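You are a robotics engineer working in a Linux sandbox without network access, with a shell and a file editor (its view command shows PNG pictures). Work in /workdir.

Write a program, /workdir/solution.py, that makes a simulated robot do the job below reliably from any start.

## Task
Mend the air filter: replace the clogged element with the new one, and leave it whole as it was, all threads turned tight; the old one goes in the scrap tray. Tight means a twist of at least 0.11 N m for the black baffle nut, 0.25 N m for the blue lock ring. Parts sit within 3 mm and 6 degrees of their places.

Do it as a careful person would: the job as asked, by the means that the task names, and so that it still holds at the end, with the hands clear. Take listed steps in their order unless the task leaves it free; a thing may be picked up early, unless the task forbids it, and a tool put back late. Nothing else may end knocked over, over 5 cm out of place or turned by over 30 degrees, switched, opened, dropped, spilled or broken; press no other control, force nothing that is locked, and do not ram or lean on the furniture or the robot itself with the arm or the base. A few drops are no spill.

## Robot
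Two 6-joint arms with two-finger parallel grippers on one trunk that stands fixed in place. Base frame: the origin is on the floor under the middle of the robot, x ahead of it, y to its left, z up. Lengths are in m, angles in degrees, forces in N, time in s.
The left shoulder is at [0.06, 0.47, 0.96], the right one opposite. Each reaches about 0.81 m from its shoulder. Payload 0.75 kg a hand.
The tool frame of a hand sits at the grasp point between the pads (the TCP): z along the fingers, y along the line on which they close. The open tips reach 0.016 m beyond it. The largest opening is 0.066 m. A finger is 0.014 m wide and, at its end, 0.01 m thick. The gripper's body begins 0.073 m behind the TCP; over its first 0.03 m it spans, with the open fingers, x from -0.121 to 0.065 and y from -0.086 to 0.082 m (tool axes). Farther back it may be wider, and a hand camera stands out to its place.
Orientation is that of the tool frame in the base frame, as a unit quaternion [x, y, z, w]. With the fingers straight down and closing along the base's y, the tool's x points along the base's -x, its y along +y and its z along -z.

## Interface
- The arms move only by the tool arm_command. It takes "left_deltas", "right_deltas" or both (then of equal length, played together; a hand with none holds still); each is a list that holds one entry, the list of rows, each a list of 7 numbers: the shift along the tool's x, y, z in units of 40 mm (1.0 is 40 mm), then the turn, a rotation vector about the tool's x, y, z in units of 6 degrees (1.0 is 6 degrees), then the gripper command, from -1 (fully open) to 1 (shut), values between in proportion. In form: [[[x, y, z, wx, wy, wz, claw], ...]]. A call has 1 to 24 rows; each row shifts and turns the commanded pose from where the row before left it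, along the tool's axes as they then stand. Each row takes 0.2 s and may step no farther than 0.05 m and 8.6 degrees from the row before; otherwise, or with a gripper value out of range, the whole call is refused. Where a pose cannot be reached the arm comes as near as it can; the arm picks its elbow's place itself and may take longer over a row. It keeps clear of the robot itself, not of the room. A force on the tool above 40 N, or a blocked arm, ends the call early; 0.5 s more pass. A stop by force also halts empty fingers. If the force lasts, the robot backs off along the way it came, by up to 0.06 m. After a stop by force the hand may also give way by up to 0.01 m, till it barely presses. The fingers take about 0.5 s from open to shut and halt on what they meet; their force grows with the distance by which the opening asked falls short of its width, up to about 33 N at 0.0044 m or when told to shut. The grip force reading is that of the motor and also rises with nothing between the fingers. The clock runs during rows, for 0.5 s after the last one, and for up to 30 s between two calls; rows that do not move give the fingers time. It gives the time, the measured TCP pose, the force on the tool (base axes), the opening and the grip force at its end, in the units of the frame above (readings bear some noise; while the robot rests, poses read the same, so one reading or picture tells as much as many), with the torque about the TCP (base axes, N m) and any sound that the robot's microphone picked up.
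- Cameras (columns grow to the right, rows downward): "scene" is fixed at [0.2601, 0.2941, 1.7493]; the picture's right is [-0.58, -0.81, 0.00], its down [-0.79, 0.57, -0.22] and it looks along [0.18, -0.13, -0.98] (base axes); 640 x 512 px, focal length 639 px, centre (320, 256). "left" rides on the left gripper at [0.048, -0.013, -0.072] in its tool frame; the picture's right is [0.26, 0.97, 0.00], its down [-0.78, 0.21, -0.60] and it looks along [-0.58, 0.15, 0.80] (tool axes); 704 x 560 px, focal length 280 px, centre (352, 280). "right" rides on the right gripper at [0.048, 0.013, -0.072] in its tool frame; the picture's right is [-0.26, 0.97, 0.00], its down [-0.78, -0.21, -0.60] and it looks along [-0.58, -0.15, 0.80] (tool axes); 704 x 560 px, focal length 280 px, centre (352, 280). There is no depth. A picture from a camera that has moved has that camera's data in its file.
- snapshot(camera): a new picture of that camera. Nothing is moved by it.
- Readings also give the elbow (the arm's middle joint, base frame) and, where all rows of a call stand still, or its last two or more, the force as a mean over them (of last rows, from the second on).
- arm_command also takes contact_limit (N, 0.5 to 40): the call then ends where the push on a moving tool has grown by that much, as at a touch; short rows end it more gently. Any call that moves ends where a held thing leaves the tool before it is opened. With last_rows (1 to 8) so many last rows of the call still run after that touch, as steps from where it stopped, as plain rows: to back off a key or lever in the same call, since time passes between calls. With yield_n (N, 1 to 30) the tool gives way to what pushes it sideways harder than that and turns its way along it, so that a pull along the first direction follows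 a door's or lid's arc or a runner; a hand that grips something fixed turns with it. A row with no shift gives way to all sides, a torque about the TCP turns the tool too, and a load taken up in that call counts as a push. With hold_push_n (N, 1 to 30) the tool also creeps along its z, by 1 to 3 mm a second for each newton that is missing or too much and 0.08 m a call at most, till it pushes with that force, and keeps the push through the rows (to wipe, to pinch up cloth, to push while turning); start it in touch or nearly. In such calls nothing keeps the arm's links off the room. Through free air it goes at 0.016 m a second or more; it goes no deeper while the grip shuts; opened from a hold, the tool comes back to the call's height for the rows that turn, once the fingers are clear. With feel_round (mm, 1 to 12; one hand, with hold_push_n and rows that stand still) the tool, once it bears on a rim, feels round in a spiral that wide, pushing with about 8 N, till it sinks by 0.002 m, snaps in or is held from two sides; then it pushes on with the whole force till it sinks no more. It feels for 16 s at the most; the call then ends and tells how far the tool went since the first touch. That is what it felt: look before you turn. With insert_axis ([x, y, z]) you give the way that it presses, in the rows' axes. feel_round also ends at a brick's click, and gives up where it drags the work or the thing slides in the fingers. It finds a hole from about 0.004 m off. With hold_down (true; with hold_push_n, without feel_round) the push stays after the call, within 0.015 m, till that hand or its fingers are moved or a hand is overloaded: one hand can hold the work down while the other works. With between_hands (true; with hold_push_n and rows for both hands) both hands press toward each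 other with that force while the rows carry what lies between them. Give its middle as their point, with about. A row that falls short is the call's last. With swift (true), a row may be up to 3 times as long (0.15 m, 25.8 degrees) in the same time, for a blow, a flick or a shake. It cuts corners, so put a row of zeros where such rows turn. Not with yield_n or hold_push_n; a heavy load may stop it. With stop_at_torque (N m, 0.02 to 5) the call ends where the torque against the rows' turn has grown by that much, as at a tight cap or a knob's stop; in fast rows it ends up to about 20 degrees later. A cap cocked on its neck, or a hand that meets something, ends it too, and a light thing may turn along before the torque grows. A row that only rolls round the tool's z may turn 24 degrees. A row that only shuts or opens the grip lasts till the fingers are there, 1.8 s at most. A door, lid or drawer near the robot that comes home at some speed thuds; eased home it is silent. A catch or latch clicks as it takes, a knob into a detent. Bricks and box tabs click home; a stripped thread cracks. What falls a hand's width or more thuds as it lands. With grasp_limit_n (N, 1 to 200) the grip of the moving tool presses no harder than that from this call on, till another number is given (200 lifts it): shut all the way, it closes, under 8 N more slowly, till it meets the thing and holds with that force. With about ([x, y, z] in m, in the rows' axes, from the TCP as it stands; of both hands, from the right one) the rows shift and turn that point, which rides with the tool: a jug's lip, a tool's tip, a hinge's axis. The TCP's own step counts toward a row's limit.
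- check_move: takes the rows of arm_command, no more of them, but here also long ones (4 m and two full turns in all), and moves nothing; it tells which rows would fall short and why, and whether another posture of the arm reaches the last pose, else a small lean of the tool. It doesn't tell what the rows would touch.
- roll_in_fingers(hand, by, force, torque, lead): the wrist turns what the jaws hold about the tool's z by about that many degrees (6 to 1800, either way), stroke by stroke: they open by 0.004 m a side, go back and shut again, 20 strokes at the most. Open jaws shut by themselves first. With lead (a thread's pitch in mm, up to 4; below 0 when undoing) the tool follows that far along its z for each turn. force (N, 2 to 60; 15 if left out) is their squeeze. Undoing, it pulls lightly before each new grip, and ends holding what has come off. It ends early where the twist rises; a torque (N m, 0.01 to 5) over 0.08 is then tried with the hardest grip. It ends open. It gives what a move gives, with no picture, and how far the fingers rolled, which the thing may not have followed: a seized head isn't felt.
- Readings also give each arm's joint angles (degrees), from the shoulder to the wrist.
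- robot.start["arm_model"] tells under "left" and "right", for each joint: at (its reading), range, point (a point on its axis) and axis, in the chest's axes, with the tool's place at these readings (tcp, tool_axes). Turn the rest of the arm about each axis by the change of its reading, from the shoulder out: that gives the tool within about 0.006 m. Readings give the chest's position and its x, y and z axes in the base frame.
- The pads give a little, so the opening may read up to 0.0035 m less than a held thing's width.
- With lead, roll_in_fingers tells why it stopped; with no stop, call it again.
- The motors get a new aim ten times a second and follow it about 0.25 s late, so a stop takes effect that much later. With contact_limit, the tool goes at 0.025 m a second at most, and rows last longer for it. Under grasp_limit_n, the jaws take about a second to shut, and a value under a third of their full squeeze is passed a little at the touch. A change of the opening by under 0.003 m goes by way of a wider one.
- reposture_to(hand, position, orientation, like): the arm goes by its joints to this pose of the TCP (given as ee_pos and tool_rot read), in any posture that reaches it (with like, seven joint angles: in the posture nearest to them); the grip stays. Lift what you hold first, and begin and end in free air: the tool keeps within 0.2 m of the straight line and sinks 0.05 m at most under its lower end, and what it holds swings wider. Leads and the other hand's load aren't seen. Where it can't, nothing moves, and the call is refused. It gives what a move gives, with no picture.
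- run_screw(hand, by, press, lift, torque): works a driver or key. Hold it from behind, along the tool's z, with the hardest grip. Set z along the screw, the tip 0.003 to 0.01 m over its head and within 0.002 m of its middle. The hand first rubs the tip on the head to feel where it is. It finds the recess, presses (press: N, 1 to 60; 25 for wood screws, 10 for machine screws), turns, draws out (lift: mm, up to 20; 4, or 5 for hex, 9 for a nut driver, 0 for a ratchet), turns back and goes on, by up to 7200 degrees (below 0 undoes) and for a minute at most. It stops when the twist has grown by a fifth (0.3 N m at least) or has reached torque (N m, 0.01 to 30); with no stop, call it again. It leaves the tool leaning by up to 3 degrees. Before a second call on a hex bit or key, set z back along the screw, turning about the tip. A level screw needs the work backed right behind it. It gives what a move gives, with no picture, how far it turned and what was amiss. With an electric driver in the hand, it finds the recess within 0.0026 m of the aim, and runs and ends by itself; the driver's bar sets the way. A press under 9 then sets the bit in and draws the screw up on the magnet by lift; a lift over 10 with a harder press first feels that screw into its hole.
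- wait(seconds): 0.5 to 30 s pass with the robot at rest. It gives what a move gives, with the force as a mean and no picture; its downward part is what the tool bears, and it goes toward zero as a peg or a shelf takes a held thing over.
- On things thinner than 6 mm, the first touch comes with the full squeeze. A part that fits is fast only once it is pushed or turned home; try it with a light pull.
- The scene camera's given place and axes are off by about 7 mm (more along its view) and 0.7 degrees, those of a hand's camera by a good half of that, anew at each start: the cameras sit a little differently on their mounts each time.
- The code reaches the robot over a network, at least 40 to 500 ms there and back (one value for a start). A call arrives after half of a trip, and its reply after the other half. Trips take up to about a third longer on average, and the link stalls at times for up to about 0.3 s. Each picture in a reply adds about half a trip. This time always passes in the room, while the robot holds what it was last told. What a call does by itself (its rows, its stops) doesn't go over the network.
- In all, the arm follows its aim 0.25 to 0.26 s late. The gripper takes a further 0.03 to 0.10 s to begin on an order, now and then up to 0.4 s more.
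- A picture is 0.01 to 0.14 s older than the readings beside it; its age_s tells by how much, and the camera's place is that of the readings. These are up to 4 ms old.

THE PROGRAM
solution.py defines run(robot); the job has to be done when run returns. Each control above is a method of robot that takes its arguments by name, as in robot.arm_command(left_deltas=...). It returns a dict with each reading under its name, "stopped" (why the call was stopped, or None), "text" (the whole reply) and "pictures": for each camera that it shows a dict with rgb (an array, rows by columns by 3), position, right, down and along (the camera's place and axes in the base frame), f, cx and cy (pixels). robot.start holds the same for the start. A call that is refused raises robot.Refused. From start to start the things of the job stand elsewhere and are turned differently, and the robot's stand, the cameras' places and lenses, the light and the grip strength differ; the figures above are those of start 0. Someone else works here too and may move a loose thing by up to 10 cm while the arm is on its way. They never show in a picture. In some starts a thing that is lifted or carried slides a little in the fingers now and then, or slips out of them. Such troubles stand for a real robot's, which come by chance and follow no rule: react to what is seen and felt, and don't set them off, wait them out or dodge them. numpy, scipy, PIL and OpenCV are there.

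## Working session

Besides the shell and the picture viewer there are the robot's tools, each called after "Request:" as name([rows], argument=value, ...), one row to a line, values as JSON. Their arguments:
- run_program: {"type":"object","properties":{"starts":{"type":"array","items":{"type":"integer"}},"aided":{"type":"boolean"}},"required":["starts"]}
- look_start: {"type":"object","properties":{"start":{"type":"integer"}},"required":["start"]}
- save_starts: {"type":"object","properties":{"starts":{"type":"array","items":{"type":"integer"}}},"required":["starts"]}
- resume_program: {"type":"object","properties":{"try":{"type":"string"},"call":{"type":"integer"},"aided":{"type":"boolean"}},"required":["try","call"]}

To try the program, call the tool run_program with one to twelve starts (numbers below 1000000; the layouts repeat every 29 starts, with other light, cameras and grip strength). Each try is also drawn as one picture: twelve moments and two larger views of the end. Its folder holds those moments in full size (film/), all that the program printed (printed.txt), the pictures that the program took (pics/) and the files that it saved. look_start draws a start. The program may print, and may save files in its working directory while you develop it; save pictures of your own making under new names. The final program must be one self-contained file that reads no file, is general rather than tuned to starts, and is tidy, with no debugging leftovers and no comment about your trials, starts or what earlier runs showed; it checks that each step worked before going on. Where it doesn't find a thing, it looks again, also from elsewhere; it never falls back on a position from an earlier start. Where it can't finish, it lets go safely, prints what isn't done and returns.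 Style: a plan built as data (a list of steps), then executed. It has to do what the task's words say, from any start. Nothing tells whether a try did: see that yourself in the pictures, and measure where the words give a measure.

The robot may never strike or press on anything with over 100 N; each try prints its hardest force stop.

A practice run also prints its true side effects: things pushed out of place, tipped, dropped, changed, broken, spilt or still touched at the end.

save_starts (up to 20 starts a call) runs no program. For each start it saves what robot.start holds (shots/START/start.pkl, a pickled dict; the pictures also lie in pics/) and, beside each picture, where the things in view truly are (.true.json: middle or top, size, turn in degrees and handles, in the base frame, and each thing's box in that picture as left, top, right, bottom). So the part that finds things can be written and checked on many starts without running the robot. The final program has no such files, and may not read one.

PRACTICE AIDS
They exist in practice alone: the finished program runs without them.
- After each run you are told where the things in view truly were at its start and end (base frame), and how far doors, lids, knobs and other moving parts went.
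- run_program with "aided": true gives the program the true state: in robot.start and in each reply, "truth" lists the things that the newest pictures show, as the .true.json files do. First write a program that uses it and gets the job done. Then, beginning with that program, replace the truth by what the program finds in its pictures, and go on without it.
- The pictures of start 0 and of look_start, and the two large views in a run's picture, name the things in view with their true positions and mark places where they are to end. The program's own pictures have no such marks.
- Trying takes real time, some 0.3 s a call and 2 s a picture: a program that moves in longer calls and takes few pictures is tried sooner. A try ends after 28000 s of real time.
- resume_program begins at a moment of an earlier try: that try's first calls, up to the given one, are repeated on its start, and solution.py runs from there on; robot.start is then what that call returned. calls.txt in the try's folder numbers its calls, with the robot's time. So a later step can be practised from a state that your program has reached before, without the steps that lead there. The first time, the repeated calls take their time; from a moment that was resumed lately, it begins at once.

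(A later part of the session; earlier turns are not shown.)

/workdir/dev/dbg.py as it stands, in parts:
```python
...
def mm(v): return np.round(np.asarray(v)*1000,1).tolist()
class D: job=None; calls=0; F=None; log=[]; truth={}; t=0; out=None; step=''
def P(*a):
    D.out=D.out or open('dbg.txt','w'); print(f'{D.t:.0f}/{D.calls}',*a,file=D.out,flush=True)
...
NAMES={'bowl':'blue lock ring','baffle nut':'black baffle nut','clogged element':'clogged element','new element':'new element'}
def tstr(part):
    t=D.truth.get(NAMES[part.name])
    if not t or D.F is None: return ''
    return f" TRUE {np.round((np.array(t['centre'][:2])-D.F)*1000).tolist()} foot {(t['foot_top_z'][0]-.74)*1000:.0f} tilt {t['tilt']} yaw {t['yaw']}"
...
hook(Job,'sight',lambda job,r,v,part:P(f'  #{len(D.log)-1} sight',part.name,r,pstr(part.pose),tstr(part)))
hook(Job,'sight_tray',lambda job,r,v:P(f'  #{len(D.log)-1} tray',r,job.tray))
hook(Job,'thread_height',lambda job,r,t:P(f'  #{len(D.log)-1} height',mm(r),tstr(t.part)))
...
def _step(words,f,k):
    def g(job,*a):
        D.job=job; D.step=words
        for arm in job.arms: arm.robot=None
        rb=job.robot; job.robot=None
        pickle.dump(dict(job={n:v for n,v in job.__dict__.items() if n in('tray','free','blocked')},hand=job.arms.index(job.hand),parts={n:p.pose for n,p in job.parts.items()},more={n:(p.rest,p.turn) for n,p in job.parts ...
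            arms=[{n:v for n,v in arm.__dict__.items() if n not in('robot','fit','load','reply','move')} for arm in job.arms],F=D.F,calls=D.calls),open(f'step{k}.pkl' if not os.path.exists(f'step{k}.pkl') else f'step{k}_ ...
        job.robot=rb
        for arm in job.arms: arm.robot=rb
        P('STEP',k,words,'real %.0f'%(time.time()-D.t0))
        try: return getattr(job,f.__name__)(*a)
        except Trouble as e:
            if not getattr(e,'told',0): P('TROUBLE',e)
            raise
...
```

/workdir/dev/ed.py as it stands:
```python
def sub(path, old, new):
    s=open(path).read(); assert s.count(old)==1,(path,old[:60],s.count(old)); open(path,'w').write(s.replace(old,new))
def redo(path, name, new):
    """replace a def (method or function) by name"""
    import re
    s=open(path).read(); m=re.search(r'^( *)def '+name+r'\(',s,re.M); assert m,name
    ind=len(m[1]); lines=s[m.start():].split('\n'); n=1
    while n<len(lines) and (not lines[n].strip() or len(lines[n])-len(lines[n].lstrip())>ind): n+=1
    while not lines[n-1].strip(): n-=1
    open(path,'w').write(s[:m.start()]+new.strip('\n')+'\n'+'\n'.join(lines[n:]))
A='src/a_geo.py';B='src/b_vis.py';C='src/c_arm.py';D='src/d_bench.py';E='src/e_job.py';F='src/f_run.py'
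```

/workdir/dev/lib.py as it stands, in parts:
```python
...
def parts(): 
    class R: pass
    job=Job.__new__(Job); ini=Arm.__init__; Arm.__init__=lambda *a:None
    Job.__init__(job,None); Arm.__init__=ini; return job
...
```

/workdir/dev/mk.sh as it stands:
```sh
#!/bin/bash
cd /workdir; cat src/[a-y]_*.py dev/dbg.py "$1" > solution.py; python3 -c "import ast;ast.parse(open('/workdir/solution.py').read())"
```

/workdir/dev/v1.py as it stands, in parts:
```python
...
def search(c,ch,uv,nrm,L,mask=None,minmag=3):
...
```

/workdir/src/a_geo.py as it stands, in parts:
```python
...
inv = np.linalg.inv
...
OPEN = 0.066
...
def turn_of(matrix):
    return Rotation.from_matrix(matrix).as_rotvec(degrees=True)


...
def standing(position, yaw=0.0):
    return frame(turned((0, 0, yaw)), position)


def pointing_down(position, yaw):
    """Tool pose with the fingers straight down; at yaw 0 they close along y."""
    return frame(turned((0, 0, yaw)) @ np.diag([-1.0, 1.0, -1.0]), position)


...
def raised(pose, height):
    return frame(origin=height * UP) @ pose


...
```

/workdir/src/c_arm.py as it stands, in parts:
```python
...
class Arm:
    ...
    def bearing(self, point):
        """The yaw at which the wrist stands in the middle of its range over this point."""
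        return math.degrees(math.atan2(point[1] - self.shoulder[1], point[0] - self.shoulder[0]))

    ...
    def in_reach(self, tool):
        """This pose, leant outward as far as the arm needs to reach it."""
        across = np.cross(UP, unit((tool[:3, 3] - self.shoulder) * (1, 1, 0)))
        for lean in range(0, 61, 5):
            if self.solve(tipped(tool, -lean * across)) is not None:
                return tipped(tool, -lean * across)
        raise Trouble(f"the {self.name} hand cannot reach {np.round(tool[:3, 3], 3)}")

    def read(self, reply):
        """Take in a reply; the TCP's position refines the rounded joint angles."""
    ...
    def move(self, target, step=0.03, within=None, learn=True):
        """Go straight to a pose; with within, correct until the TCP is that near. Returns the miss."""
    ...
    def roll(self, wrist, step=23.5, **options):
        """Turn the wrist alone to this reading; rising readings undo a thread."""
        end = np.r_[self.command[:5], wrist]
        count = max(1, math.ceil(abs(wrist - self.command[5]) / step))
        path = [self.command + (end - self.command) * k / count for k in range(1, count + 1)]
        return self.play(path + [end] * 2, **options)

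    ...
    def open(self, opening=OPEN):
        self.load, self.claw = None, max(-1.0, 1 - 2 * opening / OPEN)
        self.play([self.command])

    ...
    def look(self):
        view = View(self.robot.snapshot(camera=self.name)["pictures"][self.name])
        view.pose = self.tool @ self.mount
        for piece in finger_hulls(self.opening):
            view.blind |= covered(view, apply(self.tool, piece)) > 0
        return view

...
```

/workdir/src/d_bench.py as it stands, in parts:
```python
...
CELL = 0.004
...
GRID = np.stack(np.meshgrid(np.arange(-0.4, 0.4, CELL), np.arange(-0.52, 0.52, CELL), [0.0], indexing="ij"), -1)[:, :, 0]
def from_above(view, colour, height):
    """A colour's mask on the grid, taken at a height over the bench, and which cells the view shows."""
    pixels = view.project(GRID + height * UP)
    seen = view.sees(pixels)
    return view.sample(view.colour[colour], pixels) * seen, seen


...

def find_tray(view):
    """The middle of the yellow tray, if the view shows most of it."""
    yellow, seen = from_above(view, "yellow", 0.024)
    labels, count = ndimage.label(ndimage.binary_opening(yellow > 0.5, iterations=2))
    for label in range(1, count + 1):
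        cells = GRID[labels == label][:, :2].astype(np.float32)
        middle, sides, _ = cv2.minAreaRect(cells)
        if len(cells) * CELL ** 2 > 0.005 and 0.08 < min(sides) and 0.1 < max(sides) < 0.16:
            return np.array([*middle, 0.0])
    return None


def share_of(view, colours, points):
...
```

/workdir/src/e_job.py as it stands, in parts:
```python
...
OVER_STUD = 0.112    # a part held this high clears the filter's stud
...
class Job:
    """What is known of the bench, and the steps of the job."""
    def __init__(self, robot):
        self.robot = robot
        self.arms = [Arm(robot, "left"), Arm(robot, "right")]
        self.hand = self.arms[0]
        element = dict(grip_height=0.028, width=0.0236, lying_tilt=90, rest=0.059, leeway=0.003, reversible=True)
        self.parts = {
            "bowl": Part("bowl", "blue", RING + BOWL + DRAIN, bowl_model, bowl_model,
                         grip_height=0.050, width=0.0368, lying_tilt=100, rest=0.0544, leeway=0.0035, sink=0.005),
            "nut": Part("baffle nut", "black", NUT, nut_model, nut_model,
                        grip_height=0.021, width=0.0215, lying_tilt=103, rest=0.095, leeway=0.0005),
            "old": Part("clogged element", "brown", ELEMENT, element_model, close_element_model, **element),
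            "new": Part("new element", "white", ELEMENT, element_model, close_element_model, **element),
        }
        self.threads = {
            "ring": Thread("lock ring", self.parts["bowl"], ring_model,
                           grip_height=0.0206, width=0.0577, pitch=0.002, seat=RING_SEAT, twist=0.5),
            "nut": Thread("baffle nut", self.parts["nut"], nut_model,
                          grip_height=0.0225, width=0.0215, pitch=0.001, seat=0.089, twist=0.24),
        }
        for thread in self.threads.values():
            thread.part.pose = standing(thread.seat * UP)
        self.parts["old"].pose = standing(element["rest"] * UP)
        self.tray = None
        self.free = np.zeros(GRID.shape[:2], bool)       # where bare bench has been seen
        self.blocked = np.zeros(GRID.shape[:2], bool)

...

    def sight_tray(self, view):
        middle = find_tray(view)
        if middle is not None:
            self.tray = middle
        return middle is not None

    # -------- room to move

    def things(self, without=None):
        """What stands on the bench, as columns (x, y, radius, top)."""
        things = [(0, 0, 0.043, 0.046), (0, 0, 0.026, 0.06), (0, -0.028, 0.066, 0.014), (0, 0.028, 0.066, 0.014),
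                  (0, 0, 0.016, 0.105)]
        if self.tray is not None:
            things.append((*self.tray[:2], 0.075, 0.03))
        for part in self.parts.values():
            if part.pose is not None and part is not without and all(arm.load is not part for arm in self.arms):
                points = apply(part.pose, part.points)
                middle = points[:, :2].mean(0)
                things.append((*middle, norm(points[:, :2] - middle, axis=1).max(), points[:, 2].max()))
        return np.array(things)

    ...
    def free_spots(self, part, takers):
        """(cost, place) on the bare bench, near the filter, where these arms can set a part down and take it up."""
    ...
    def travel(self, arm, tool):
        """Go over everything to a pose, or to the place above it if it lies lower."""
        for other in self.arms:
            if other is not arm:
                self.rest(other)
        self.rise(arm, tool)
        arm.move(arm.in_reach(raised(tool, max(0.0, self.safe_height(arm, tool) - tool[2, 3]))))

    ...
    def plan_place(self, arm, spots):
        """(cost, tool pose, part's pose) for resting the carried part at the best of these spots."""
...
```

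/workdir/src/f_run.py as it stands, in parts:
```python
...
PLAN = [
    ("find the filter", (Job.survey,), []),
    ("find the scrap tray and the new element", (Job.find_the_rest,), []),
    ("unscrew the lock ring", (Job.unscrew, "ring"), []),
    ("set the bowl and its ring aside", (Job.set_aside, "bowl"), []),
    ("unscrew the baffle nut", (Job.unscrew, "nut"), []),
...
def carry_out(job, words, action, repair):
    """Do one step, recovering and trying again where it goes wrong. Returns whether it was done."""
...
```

```bash
cd /workdir && python3 - <<'EOF'
exec(open('dev/ed.py').read())
redo(D,'find_tray','''
def find_tray(view):
    """The corners of the yellow tray, if the view shows most of it."""
    yellow, seen = from_above(view, "yellow", 0.024)
    labels, count = ndimage.label(ndimage.binary_opening(yellow > 0.5, iterations=2))
    for label in range(1, count + 1):
        cells = GRID[labels == label][:, :2].astype(np.float32)
        box = cv2.minAreaRect(cells)
        if len(cells) * CELL ** 2 > 0.005 and 0.08 < min(box[1]) and 0.1 < max(box[1]) < 0.16:
            return np.c_[cv2.boxPoints(box), np.zeros(4)]
    return None
''')
redo(E,'sight_tray','''
    def sight_tray(self, view):
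        corners = find_tray(view)
        if corners is not None:
            self.tray = corners.mean(0)
            self.rim = np.linspace(corners, np.roll(corners, 1, 0), 8, endpoint=False).reshape(-1, 3)
        return corners is not None
''')
sub(E,"        self.tray = None\n","        self.tray, self.rim = None, []\n")
sub(E,"            things.append((*self.tray[:2], 0.075, 0.03))\n","            things += [(*self.tray[:2], 0.075, 0.004), *((x, y, 0.008, 0.03) for x, y, _ in self.rim)]\n")
sub('dev/dbg.py',"in('tray','free','blocked')","in('tray','rim','free','blocked')")
EOF
cat > dev/x4.py <<'EOF'

# deliberate drops
class Quit(Exception): pass
def drop(job,arm):
    part=arm.load; row=lambda c:{arm.name+'_deltas':[[[0]*6+[c]]]}
    job.robot.arm_command(**row(max(-1,1-2*(part.width+.012)/OPEN)))
    job.robot.arm_command(**{arm.name+'_deltas':[[[0]*6+[max(-1,1-2*(part.width+.012)/OPEN)]]*3]}); 
    arm.claw=max(-1,1-2*(part.width+.012)/OPEN); x,y,_=arm.tool[:3,3]; arm.load=None
    part.pose,part.lost=standing((x,y,part.rest*(math.hypot(x,y)<.015))),True
    job.robot.wait(seconds=2)
    job.robot.snapshot(camera=arm.name); job.robot.snapshot(camera='scene')
    P('DROPPED',part.name,'from',mm(arm.tool[:3,3]),tstr(part), D.truth.get('clear filter bowl',{}) if part.name=='bowl' else '')
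    if D.truth[NAMES[part.name]]['centre'][2]<.7: raise Quit
def fetch(job,part):
    if not carry_out(job,'fetch',(lambda job:job.fetch(part),),[]): raise Quit
    arm=job.hand; P('FETCHED',tstr(part),mm(arm.hold[:3,3]),'slant %.1f'%arm.slant)
def drops(job,key,cases):
    part=job.parts[key]; arm=job.hand
    for where,h in cases:
        fetch(job,part)
        if where=='axis':
            def at(z): return standing((0,0,z),turn_of((pointing_down((0,0,0),arm.bearing((0,0)))@arm.hold)[:3,:3])[2])@inv(arm.hold)
            job.travel(arm,at(OVER_STUD)); job.look(arm); arm.move(at(max(OVER_STUD,part.rest+h)),within=.0015); job.look(arm); arm.move(at(part.rest+h),step=.006,within=.0015)
        else:
            tool=job.plan_place(arm,job.free_spots(part,{arm}))[1]
            job.travel(arm,raised(tool,h)); arm.move(arm.in_reach(raised(tool,h)))
        drop(job,arm)
        carry_out(job,'recover',(Job.recover,),[])
    fetch(job,part)
SCRIPTS={(415,130):('bowl',3,[('axis',.045),('axis',.06),('axis',.072),('bench',.04),('bench',.12),('bench',.08)]),
 (465,80):('nut',5,[('axis',.01),('axis',.02),('bench',.04),('axis',.032),('bench',.12),('axis',.02)]),
 (465,130):('old',6,[('axis',.045),('axis',.055),('axis',.068),('axis',.05),('bench',.12)]),
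 (415,80):('new',2,[('bench',.04),('bench',.12),('bench',.08),('bench',.12),('bench',.06),('bench',.1)])}
def exp(job):
    key,first,cases=SCRIPTS[tuple(int(round(v*200))*5 for v in D.F)]
    for step in PLAN0[2:first]: assert carry_out(job,*step)
    try: drops(job,key,cases)
    except Quit: P('QUIT')
Job.exp=exp; PLAN0=PLAN[:]
PLAN[2:]=[('exp',(exp,),[])]
Job.let_go=lambda job:None
ATTEMPTS=2
EOF
dev/mk.sh dev/x4.py
```

```text
(no output)
```

Request:
run_program(starts=[14,2,3,1], aided=true)

```text
start 14: the program ran to its end; ended at 373 s after 266 calls; force stops 0; side effects: filter bowl is still touched; picture: runs/023_start14/film.png
truly, at the start (base frame, m): yellow swirl ring middle [0.415, 0.13, 0.796], turned -90.0 degrees; new element middle [0.375, 0.04, 0.755], turned 125.0 degrees; clear filter bowl middle [0.415, 0.13, 0.831], turned -90.0 degrees; black baffle nut middle [0.415, 0.13, 0.836], turned -90.0 degrees; blue lock ring middle [0.415, 0.13, 0.797], turned -90.0 degrees; clogged element middle [0.415, 0.13, 0.814], turned -90.0 degrees; filter scrap top [0.497, 0.355, 0.744], turned -97.0 degrees; scrap tray middle [0.497, 0.355, 0.754], turned -97.0 degrees
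truly, at the end (base frame, m): yellow swirl ring middle [0.415, 0.13, 0.796], turned -90.0 degrees; new element middle [0.375, 0.04, 0.755], turned 125.0 degrees; clear filter bowl middle [0.341, 0.253, 0.81], turned -108.0 degrees; black baffle nut middle [0.415, 0.13, 0.836], turned -90.0 degrees; blue lock ring middle [0.341, 0.253, 0.776], turned -62.0 degrees; clogged element middle [0.415, 0.13, 0.814], turned -90.0 degrees; scrap tray middle [0.497, 0.355, 0.754], turned -97.0 degrees; green abrasive flap middle [0.381, -0.444, 0.766], turned 0.0 degrees; blue abrasive flap middle [0.381, -0.49, 0.766], turned 0.0 degrees; blue abrasive flap middle [0.445, -0.444, 0.766], turned 0.0 degrees; red abrasive flap middle [0.445, -0.49, 0.766], turned 0.0 degrees; red abrasive flap middle [0.381, -0.536, 0.766], turned 0.0 degrees; red abrasive flap middle [0.509, -0.444, 0.766], turned 0.0 degrees; green abrasive flap middle [0.445, -0.536, 0.766], turned 0.0 degrees; cream flap holder middle [0.445, -0.49, 0.747], turned -90.0 degrees; blue abrasive flap middle [0.509, -0.49, 0.766], turned 0.0 degrees
Trying to fetch: the bowl slipped out of the fingers.
Trying to fetch: the bowl slipped out of the fingers.
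The filter is mended and the clogged element is in the scrap tray.

start 2: the program ran to its end; ended at 516 s after 340 calls; force stops 0; side effects: filter baffle is still touched; picture: runs/023_start2/film.png
truly, at the start (base frame, m): yellow swirl ring middle [0.465, 0.08, 0.796], turned -90.0 degrees; new element middle [0.349, 0.185, 0.755], turned -29.0 degrees; clear filter bowl middle [0.465, 0.08, 0.831], turned -90.0 degrees; black baffle nut middle [0.465, 0.08, 0.836], turned -90.0 degrees; blue lock ring middle [0.465, 0.08, 0.797], turned -90.0 degrees; clogged element middle [0.465, 0.08, 0.814], turned -90.0 degrees; filter scrap top [0.407, 0.304, 0.744], turned -105.0 degrees; scrap tray middle [0.407, 0.304, 0.754], turned -105.0 degrees
truly, at the end (base frame, m): yellow swirl ring middle [0.465, 0.08, 0.796], turned -90.0 degrees; new element middle [0.349, 0.185, 0.755], turned -29.0 degrees; clear filter bowl middle [0.55, 0.203, 0.779], turned -75.0 degrees; black baffle nut middle [0.465, 0.08, 0.856], turned 44.0 degrees; blue lock ring middle [0.549, 0.203, 0.748], turned -7.0 degrees; clogged element middle [0.465, 0.08, 0.814], turned -90.0 degrees; filter scrap top [0.407, 0.304, 0.744], turned -105.0 degrees; scrap tray middle [0.407, 0.304, 0.754], turned -105.0 degrees; green abrasive flap middle [0.431, -0.494, 0.766], turned 0.0 degrees; blue abrasive flap middle [0.431, -0.54, 0.766], turned 0.0 degrees; blue abrasive flap middle [0.495, -0.494, 0.766], turned 0.0 degrees; red abrasive flap middle [0.495, -0.54, 0.766], turned 0.0 degrees; red abrasive flap middle [0.431, -0.586, 0.766], turned 0.0 degrees; cream flap holder middle [0.495, -0.54, 0.747], turned -90.0 degrees; red abrasive flap middle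 [0.559, -0.494, 0.766], turned 0.0 degrees; green abrasive flap middle [0.495, -0.586, 0.766], turned 0.0 degrees
The filter is mended and the clogged element is in the scrap tray.

start 3: the program ran to its end; ended at 734 s after 374 calls; force stops 0; side effects: filter clogged is still touched; picture: runs/023_start3/film.png
truly, at the start (base frame, m): yellow swirl ring middle [0.465, 0.13, 0.796], turned -90.0 degrees; new element middle [0.353, -0.074, 0.755], turned -121.0 degrees; clear filter bowl middle [0.465, 0.13, 0.831], turned -90.0 degrees; black baffle nut middle [0.465, 0.13, 0.836], turned -90.0 degrees; blue lock ring middle [0.465, 0.13, 0.797], turned -90.0 degrees; clogged element middle [0.465, 0.13, 0.814], turned -90.0 degrees; filter scrap top [0.371, 0.384, 0.744], turned -84.0 degrees; scrap tray middle [0.371, 0.384, 0.754], turned -84.0 degrees
truly, at the end (base frame, m): new element middle [0.353, -0.074, 0.755], turned -121.0 degrees; clear filter bowl middle [0.522, 0.267, 0.779], turned -76.0 degrees; black baffle nut middle [0.388, 0.019, 0.747], turned 78.0 degrees; blue lock ring middle [0.521, 0.268, 0.748], turned -24.0 degrees; clogged element middle [0.507, 0.407, 0.787], turned 107.0 degrees; scrap tray middle [0.371, 0.384, 0.754], turned -84.0 degrees; green abrasive flap middle [0.431, -0.444, 0.766], turned 0.0 degrees; blue abrasive flap middle [0.431, -0.49, 0.766], turned 0.0 degrees; blue abrasive flap middle [0.495, -0.444, 0.766], turned 0.0 degrees; red abrasive flap middle [0.431, -0.536, 0.766], turned 0.0 degrees; red abrasive flap middle [0.495, -0.49, 0.766], turned 0.0 degrees; green abrasive flap middle [0.495, -0.536, 0.766], turned 0.0 degrees; cream flap holder middle [0.495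, -0.49, 0.747], turned -90.0 degrees; red abrasive flap middle [0.559, -0.444, 0.766], turned 0.0 degrees; blue abrasive flap middle [0.559, -0.49, 0.766], turned 0.0 degrees; leaflet middle [0.792, 0.104, 0.873], turned -74.0 degrees
Trying to fetch: the left hand cannot reach [0.04 0.28 0.02].
The filter is mended and the clogged element is in the scrap tray.

start 1: the program ran to its end; ended at 573 s after 314 calls; force stops 0; side effects: filter element is still touched; picture: runs/023_start1/film.png
truly, at the start (base frame, m): yellow swirl ring middle [0.415, 0.08, 0.796], turned -90.0 degrees; new element middle [0.521, -0.148, 0.755], turned -175.0 degrees; clear filter bowl middle [0.415, 0.08, 0.831], turned -90.0 degrees; black baffle nut middle [0.415, 0.08, 0.836], turned -90.0 degrees; blue lock ring middle [0.415, 0.08, 0.797], turned -90.0 degrees; clogged element middle [0.415, 0.08, 0.814], turned -90.0 degrees; filter scrap top [0.378, 0.295, 0.744], turned -73.0 degrees; scrap tray middle [0.378, 0.295, 0.754], turned -73.0 degrees; leaflet middle [0.659, 0.03, 0.873], turned -89.0 degrees
truly, at the end (base frame, m): new element middle [0.531, 0.308, 0.784], turned -76.0 degrees; clear filter bowl middle [0.415, 0.08, 0.831], turned -90.0 degrees; black baffle nut middle [0.415, 0.08, 0.836], turned -90.0 degrees; blue lock ring middle [0.415, 0.08, 0.797], turned -90.0 degrees; clogged element middle [0.415, 0.08, 0.814], turned -90.0 degrees; filter scrap top [0.378, 0.295, 0.744], turned -73.0 degrees; scrap tray middle [0.378, 0.295, 0.754], turned -73.0 degrees; green abrasive flap middle [0.381, -0.494, 0.766], turned 0.0 degrees; blue abrasive flap middle [0.445, -0.494, 0.766], turned 0.0 degrees; blue abrasive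 flap middle [0.381, -0.54, 0.766], turned 0.0 degrees; leaflet middle [0.659, 0.03, 0.873], turned -89.0 degrees; red abrasive flap middle [0.445, -0.54, 0.766], turned 0.0 degrees; red abrasive flap middle [0.381, -0.586, 0.766], turned 0.0 degrees; red abrasive flap middle [0.509, -0.494, 0.766], turned 0.0 degrees; cream flap holder middle [0.445, -0.54, 0.747], turned -90.0 degrees; green abrasive flap middle [0.445, -0.586, 0.766], turned 0.0 degrees
The filter is mended and the clogged element is in the scrap tray.
```

```bash
cd /workdir; for s in 14 2 3 1; do echo "== $s"; grep "DROPPED\|FETCHED\|TROUBLE\|STOP\|False\|text\|lean [1-9][0-9]\|QUIT" runs/023_start$s/dbg.txt | grep -v "shut n\|thud" | sed "s/new element//;s/baffle nut//;s/clogged element//;s/'name': 'clear filter bowl', //;s/'size[^]]*],//;s/, 'foot.*//" | cut -c1-165 | head -40; done
```

```text
== 14
12/5   #0 tray False None
18/7   #1 tray False None
23/9   #2 tray False None
35/16   #4 tray False [0.08 0.21 0.  ]
40/18   #5 tray False [0.08 0.21 0.  ]
134/71   STOP l [-0.3, -0.5, 159.6] lean 0.3 q6 1.7 lag [-0.1, 0.8, 0.1, -0.5, -0.1, 0.1] op 0.9 0.0 Tz 0.0 stopped in row 14 (left hand): the held thing left the to
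134/71 TROUBLE in move the bowl slipped out of the fingers
156/89 FETCHED  TRUE [2.0, -2.0] foot 104 tilt 1 yaw -52.0 [-2.9, 0.2, 56.1] slant 1.5
169/100 DROPPED bowl from [-1.3, 0.5, 155.6]  TRUE [0.0, 0.0] foot 54 tilt 0 yaw -50.0 {'centre': [0.415, 0.13, 0.831],  'yaw': -90.0, 'tilt': 0
188/116   STOP l [-0.3, -0.8, 161.3] lean 0.4 q6 31.8 lag [0.0, 0.6, -0.0, -0.0, 0.2, -0.1] op 0.1 0.1 Tz 0.0 stopped in row 15 (left hand): the held thing left the 
188/116 TROUBLE in move the bowl slipped out of the fingers
209/134 FETCHED  TRUE [1.0, -1.0] foot 106 tilt 0 yaw -51.0 [-2.1, -0.9, 55.2] slant 1.0
222/145 DROPPED bowl from [-0.5, 0.4, 170.7]  TRUE [0.0, 0.0] foot 54 tilt 0 yaw -94.0 {'centre': [0.415, 0.13, 0.831],  'yaw': -134.0, 'tilt': 0
240/161 FETCHED  TRUE [0.0, 0.0] foot 105 tilt 0 yaw -94.0 [-2.1, -0.3, 54.6] slant -0.5
254/172 DROPPED bowl from [-2.4, 1.2, 180.3]  TRUE [0.0, 0.0] foot 54 tilt 0 yaw -122.0 {'centre': [0.415, 0.13, 0.831],  'yaw': -167.0, 'tilt': 0
276/191 FETCHED  TRUE [1.0, -2.0] foot 106 tilt 0 yaw -122.0 [-2.1, 0.5, 53.9] slant -0.4
288/199 DROPPED bowl from [124.0, 57.7, 95.5]  TRUE [125.0, 56.0] foot 0 tilt 0 yaw -167.0 {'centre': [0.541, 0.185, 0.779],  'yaw': 148.0, 'tilt': 0
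308/216 FETCHED  TRUE [123.0, 57.0] foot 25 tilt 0 yaw -167.0 [-0.3, -0.1, 53.2] slant -0.5
321/224 DROPPED bowl from [123.9, 52.6, 172.2]  TRUE [126.0, 50.0] foot 0 tilt 0 yaw -137.0 {'centre': [0.541, 0.179, 0.779],  'yaw': 176.0, 'tilt': 0
342/242 FETCHED  TRUE [125.0, 51.0] foot 26 tilt 0 yaw -137.0 [-0.7, 1.0, 54.7] slant 1.8
356/250 DROPPED bowl from [-73.0, 126.5, 136.4]  TRUE [-74.0, 124.0] foot 0 tilt 0 yaw -62.0 {'centre': [0.341, 0.253, 0.779],  'yaw': -108.0, 'tilt': 0
373/266 FETCHED  TRUE [-74.0, 123.0] foot 27 tilt 0 yaw -62.0 [-0.6, 0.1, 53.8] slant -1.1
== 2
9/5   #0 tray False None
9/5   #0 sight  False None  TRUE [-116.0, 105.0] foot 0 tilt 0 yaw -29.0
20/9   #2 tray False [-0.06  0.21  0.  ]
27/14   #3 tray False [-0.06  0.21  0.  ]
37/18   #5 tray False [-0.06  0.22  0.  ]
308/169 FETCHED  TRUE [-1.0, -1.0] foot 111 tilt 0 yaw 87.0 [0.6, -0.0, 22.8] slant -0.1
322/181 DROPPED  from [0.9, -0.0, 129.1]  TRUE [0.0, 0.0] foot 95 tilt 0 yaw 88.0 
340/198 FETCHED  TRUE [0.0, 0.0] foot 109 tilt 0 yaw 88.0 [-0.7, -0.0, 21.4] slant 0.5
352/209 DROPPED  from [-0.2, 0.3, 139.4]  TRUE [0.0, 0.0] foot 95 tilt 0 yaw 89.0 
373/227 FETCHED  TRUE [1.0, -1.0] foot 109 tilt 0 yaw 89.0 [0.3, -0.0, 22.8] slant 0.0
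385/235 DROPPED  from [90.2, 262.1, 63.9]  TRUE [91.0, 262.0] foot 0 tilt 0 yaw 93.0 
412/256 FETCHED  TRUE [89.0, 261.0] foot 29 tilt 1 yaw 93.0 [-1.0, -0.0, 22.0] slant 1.1
429/268 DROPPED  from [-1.3, 0.9, 150.4]  TRUE [0.0, 0.0] foot 95 tilt 0 yaw 63.0 
447/285 FETCHED  TRUE [0.0, 0.0] foot 110 tilt 0 yaw 63.0 [0.1, -0.1, 22.9] slant 0.1
460/293 DROPPED  from [78.5, 261.9, 144.6]  TRUE [80.0, 262.0] foot 0 tilt 0 yaw 78.0 
478/309 FETCHED  TRUE [81.0, 262.0] foot 29 tilt 0 yaw 78.0 [-0.6, 0.0, 22.1] slant 0.2
493/320 DROPPED  from [0.2, 1.4, 138.3]  TRUE [0.0, 0.0] foot 95 tilt 0 yaw 45.0 
516/340 FETCHED  TRUE [0.0, 0.0] foot 108 tilt 0 yaw 44.0 [-1.0, -0.1, 20.2] slant 0.6
== 3
11/5   #0 tray False None
18/7   #1 tray False None
23/9   #2 tray False None
32/14   #3 tray False None
38/16   #4 sight  False [-112.4, -204.4, 1.2] tilt 0.2  TRUE [-112.0, -204.0] foot 0 tilt 0 yaw -121.0
45/18   #5 tray False [-0.09  0.25  0.  ]
424/194 FETCHED  TRUE [0.0, 0.0] foot 110 tilt 0 yaw -90.0 [-0.8, 0.2, 29.1] slant 0.4
440/205 DROPPED  from [0.4, -0.2, 133.0]  TRUE [0.0, 0.0] foot 59 tilt 0 yaw -85.0 
474/226 FETCHED  TRUE [0.0, 0.0] foot 112 tilt 0 yaw -86.0 [1.0, 0.2, 29.7] slant 0.2
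492/238 DROPPED  from [1.0, -0.8, 144.5]  TRUE [0.0, 0.0] foot 59 tilt 0 yaw -81.0 
517/254 FETCHED  TRUE [1.0, 0.0] foot 109 tilt 0 yaw -81.0 [-0.0, 0.1, 28.9] slant 0.4
534/265 DROPPED  from [-1.1, -0.2, 156.3]  TRUE [0.0, 0.0] foot 59 tilt 0 yaw -76.0 
558/281 FETCHED  TRUE [1.0, -1.0] foot 109 tilt 0 yaw -76.0 [1.8, 0.2, 29.0] slant 0.4
575/292 DROPPED  from [0.8, -0.8, 138.5]  TRUE [0.0, 0.0] foot 59 tilt 0 yaw -72.0 
602/309 FETCHED  TRUE [1.0, 0.0] foot 109 tilt 0 yaw -72.0 [-0.7, 0.2, 27.6] slant 0.5
617/317 DROPPED  from [-83.9, 116.6, 145.9]  TRUE [-112.0, 127.0] foot -4 tilt 90 yaw -113.0 
663/341  pick  left True [-107.8, 125.7, 20.5] yaw 156 lean 46
663/341   place cost -16.4 [40.9, 280.0, 0.7] tilt 3.4 yaw 0 lean 36
682/347 TROUBLE in move the left hand cannot reach [0.04 0.28 0.02]
689/351   place cost -15.4 [41.9, 280.0, 1.6] tilt 7.4 yaw -0 lean 36
703/357   press aim [44.6, 279.9, 19.7] l [44.7, 278.2, 18.7] lean 36.1 q6 9.5 lag [0.1, 0.4, 0.2, -0.2, -0.7, -0.2] op 23.3 17.5 Tz 0.0 
733/374 FETCHED  TRUE [42.0, 277.0] foot 32 tilt 179 yaw 107.0 [0.5, 0.2, 26.6] slant -0.1
== 1
11/5   #0 tray False None
21/9   #2 tray False [-0.04  0.21  0.  ]
21/9   #2 sight  False [103.1, -227.6, 4.7] tilt 1.3  TRUE [106.0, -228.0] foot 0 tilt 0 yaw -175.0
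31/14   #3 tray False [-0.04  0.21  0.  ]
42/18   #5 tray False [-0.04  0.21  0.  ]
42/18   #5 sight  False [104.0, -226.6, 4.3] tilt 1.8  TRUE [106.0, -228.0] foot 0 tilt 0 yaw -175.0
138/66 FETCHED  TRUE [-100.0, -100.0] foot 27 tilt 1 yaw 6.0 [-1.1, 0.3, 31.8] slant -0.4
153/74 DROPPED  from [-100.9, -101.1, 73.9]  TRUE [-73.0, -88.0] foot -4 tilt 90 yaw -64.0 
191/95  pick  left True [-78.8, -90.7, 23.6] yaw 26 lean 46
191/95   place cost -15.5 [101.5, 233.5, 1.7] tilt 8.0 yaw 45 lean 36
210/102   press aim [105.6, 237.6, 24.0] l [105.7, 235.1, 23.8] lean 36.3 q6 46.0 lag [0.0, 0.5, -0.1, -0.7, -0.4, -0.0] op 23.7 18.2 Tz -0.04 
243/121 FETCHED  TRUE [102.0, 227.0] foot 30 tilt 180 yaw -117.0 [-1.8, 0.3, 30.9] slant 0.3
256/129 DROPPED  from [98.9, 228.5, 151.1]  TRUE [53.0, 238.0] foot -3 tilt 90 yaw -103.0 
282/147  pick  left True [58.5, 237.0, 28.3] yaw -13 lean 38
282/147   place cost -17.7 [100.0, 212.0, 0.0] tilt 0.0 yaw -105 lean 51
303/154   press aim [102.1, 220.7, 20.0] l [101.9, 217.3, 21.6] lean 51.7 q6 -129.2 lag [0.3, 0.5, -0.2, -0.3, -0.1, -0.1] op 23.6 18.1 Tz -0.03 
308/158   #36 sight  False [99.9, 208.6, 1.7] tilt 0.3  TRUE [101.0, 211.0] foot 0 tilt 0 yaw 178.0
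346/178 FETCHED  TRUE [101.0, 211.0] foot 29 tilt 0 yaw 178.0 [-1.1, 0.1, 29.0] slant 0.8
359/186 DROPPED  from [100.3, 211.9, 108.6]  TRUE [111.0, 214.0] foot 0 tilt 0 yaw 170.0 
388/204 FETCHED  TRUE [111.0, 214.0] foot 30 tilt 0 yaw 170.0 [0.2, 0.3, 27.6] slant -1.2
405/212 DROPPED  from [100.0, 212.9, 147.9]  TRUE [94.0, 214.0] foot 0 tilt 0 yaw -85.0 
434/232 FETCHED  TRUE [94.0, 213.0] foot 29 tilt 0 yaw -85.0 [-0.6, 0.3, 29.9] slant -0.0
448/240 DROPPED  from [99.0, 212.5, 91.8]  TRUE [98.0, 213.0] foot 0 tilt 0 yaw -85.0 
471/257 FETCHED  TRUE [97.0, 212.0] foot 30 tilt 0 yaw -85.0 [-1.4, 0.3, 30.7] slant 0.0
485/265 DROPPED  from [99.2, 211.6, 131.6]  TRUE [124.0, 199.0] foot -5 tilt 90 yaw -117.0 
521/289  pick  left True [122.7, 200.0, 26.3] yaw -27 lean 15
521/289   place cost -8.2 [106.5, 218.5, 7.7] tilt 38.1 yaw 45 lean 36
541/296   press aim [104.9, 216.8, 27.4] l [106.2, 215.6, 27.3] lean 35.6 q6 47.9 lag [0.1, 0.5, 0.3, -0.0, -0.5, -0.2] op 24.1 17.9 Tz -0.06 
572/314 FETCHED  TRUE [116.0, 228.0] foot 29 tilt 180 yaw -76.0 [-0.6, 0.1, 29.7] slant 0.4
```

```bash
cd /workdir && cat > dev/sum.py <<'EOF'
import re,sys,glob
for d in sorted(glob.glob('/workdir/runs/'+sys.argv[1])):
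    print('==',d.split('/')[-1]); step='';h=[];hold=[]
    for l in open(d+'/dbg.txt'):
        l=l.strip()
        if ' STEP ' in l:
            if h and len(sys.argv)>2: print('  ',step,h)
            step=l.split('STEP')[1].split()[0]; h=[]
        m=re.search(r'height (\S+) ',l)
        if m: h.append(float(m[1]))
        if 'tighten' in l: print('   s'+step,'tighten',l.split('tighten')[1].strip()[-60:],'n',len(h),'dz %.1f'%(h[0]-h[-1]))
        elif re.search('TROUBLE|STOP|text|pick .*False',l) or (re.search('sight .* False',l) and step not in '01'): print('   s'+step,l[:170])
        m=re.search(r'(sight .* True|hold .* at) \[(\S+), (\S+), (\S+)\] tilt (\S+)  TRUE \[(\S+), (\S+)\] foot (\S+) tilt (\S+)',l)
        if m and float(m[9])<10:
            e=((float(m[2])-float(m[6]))**2+(float(m[3])-float(m[7]))**2)**.5
            if e>6: print('   s'+step,'OFF',l[:150])
EOF
dev/mk.sh dev/x0.py
```

```text
(no output)
```

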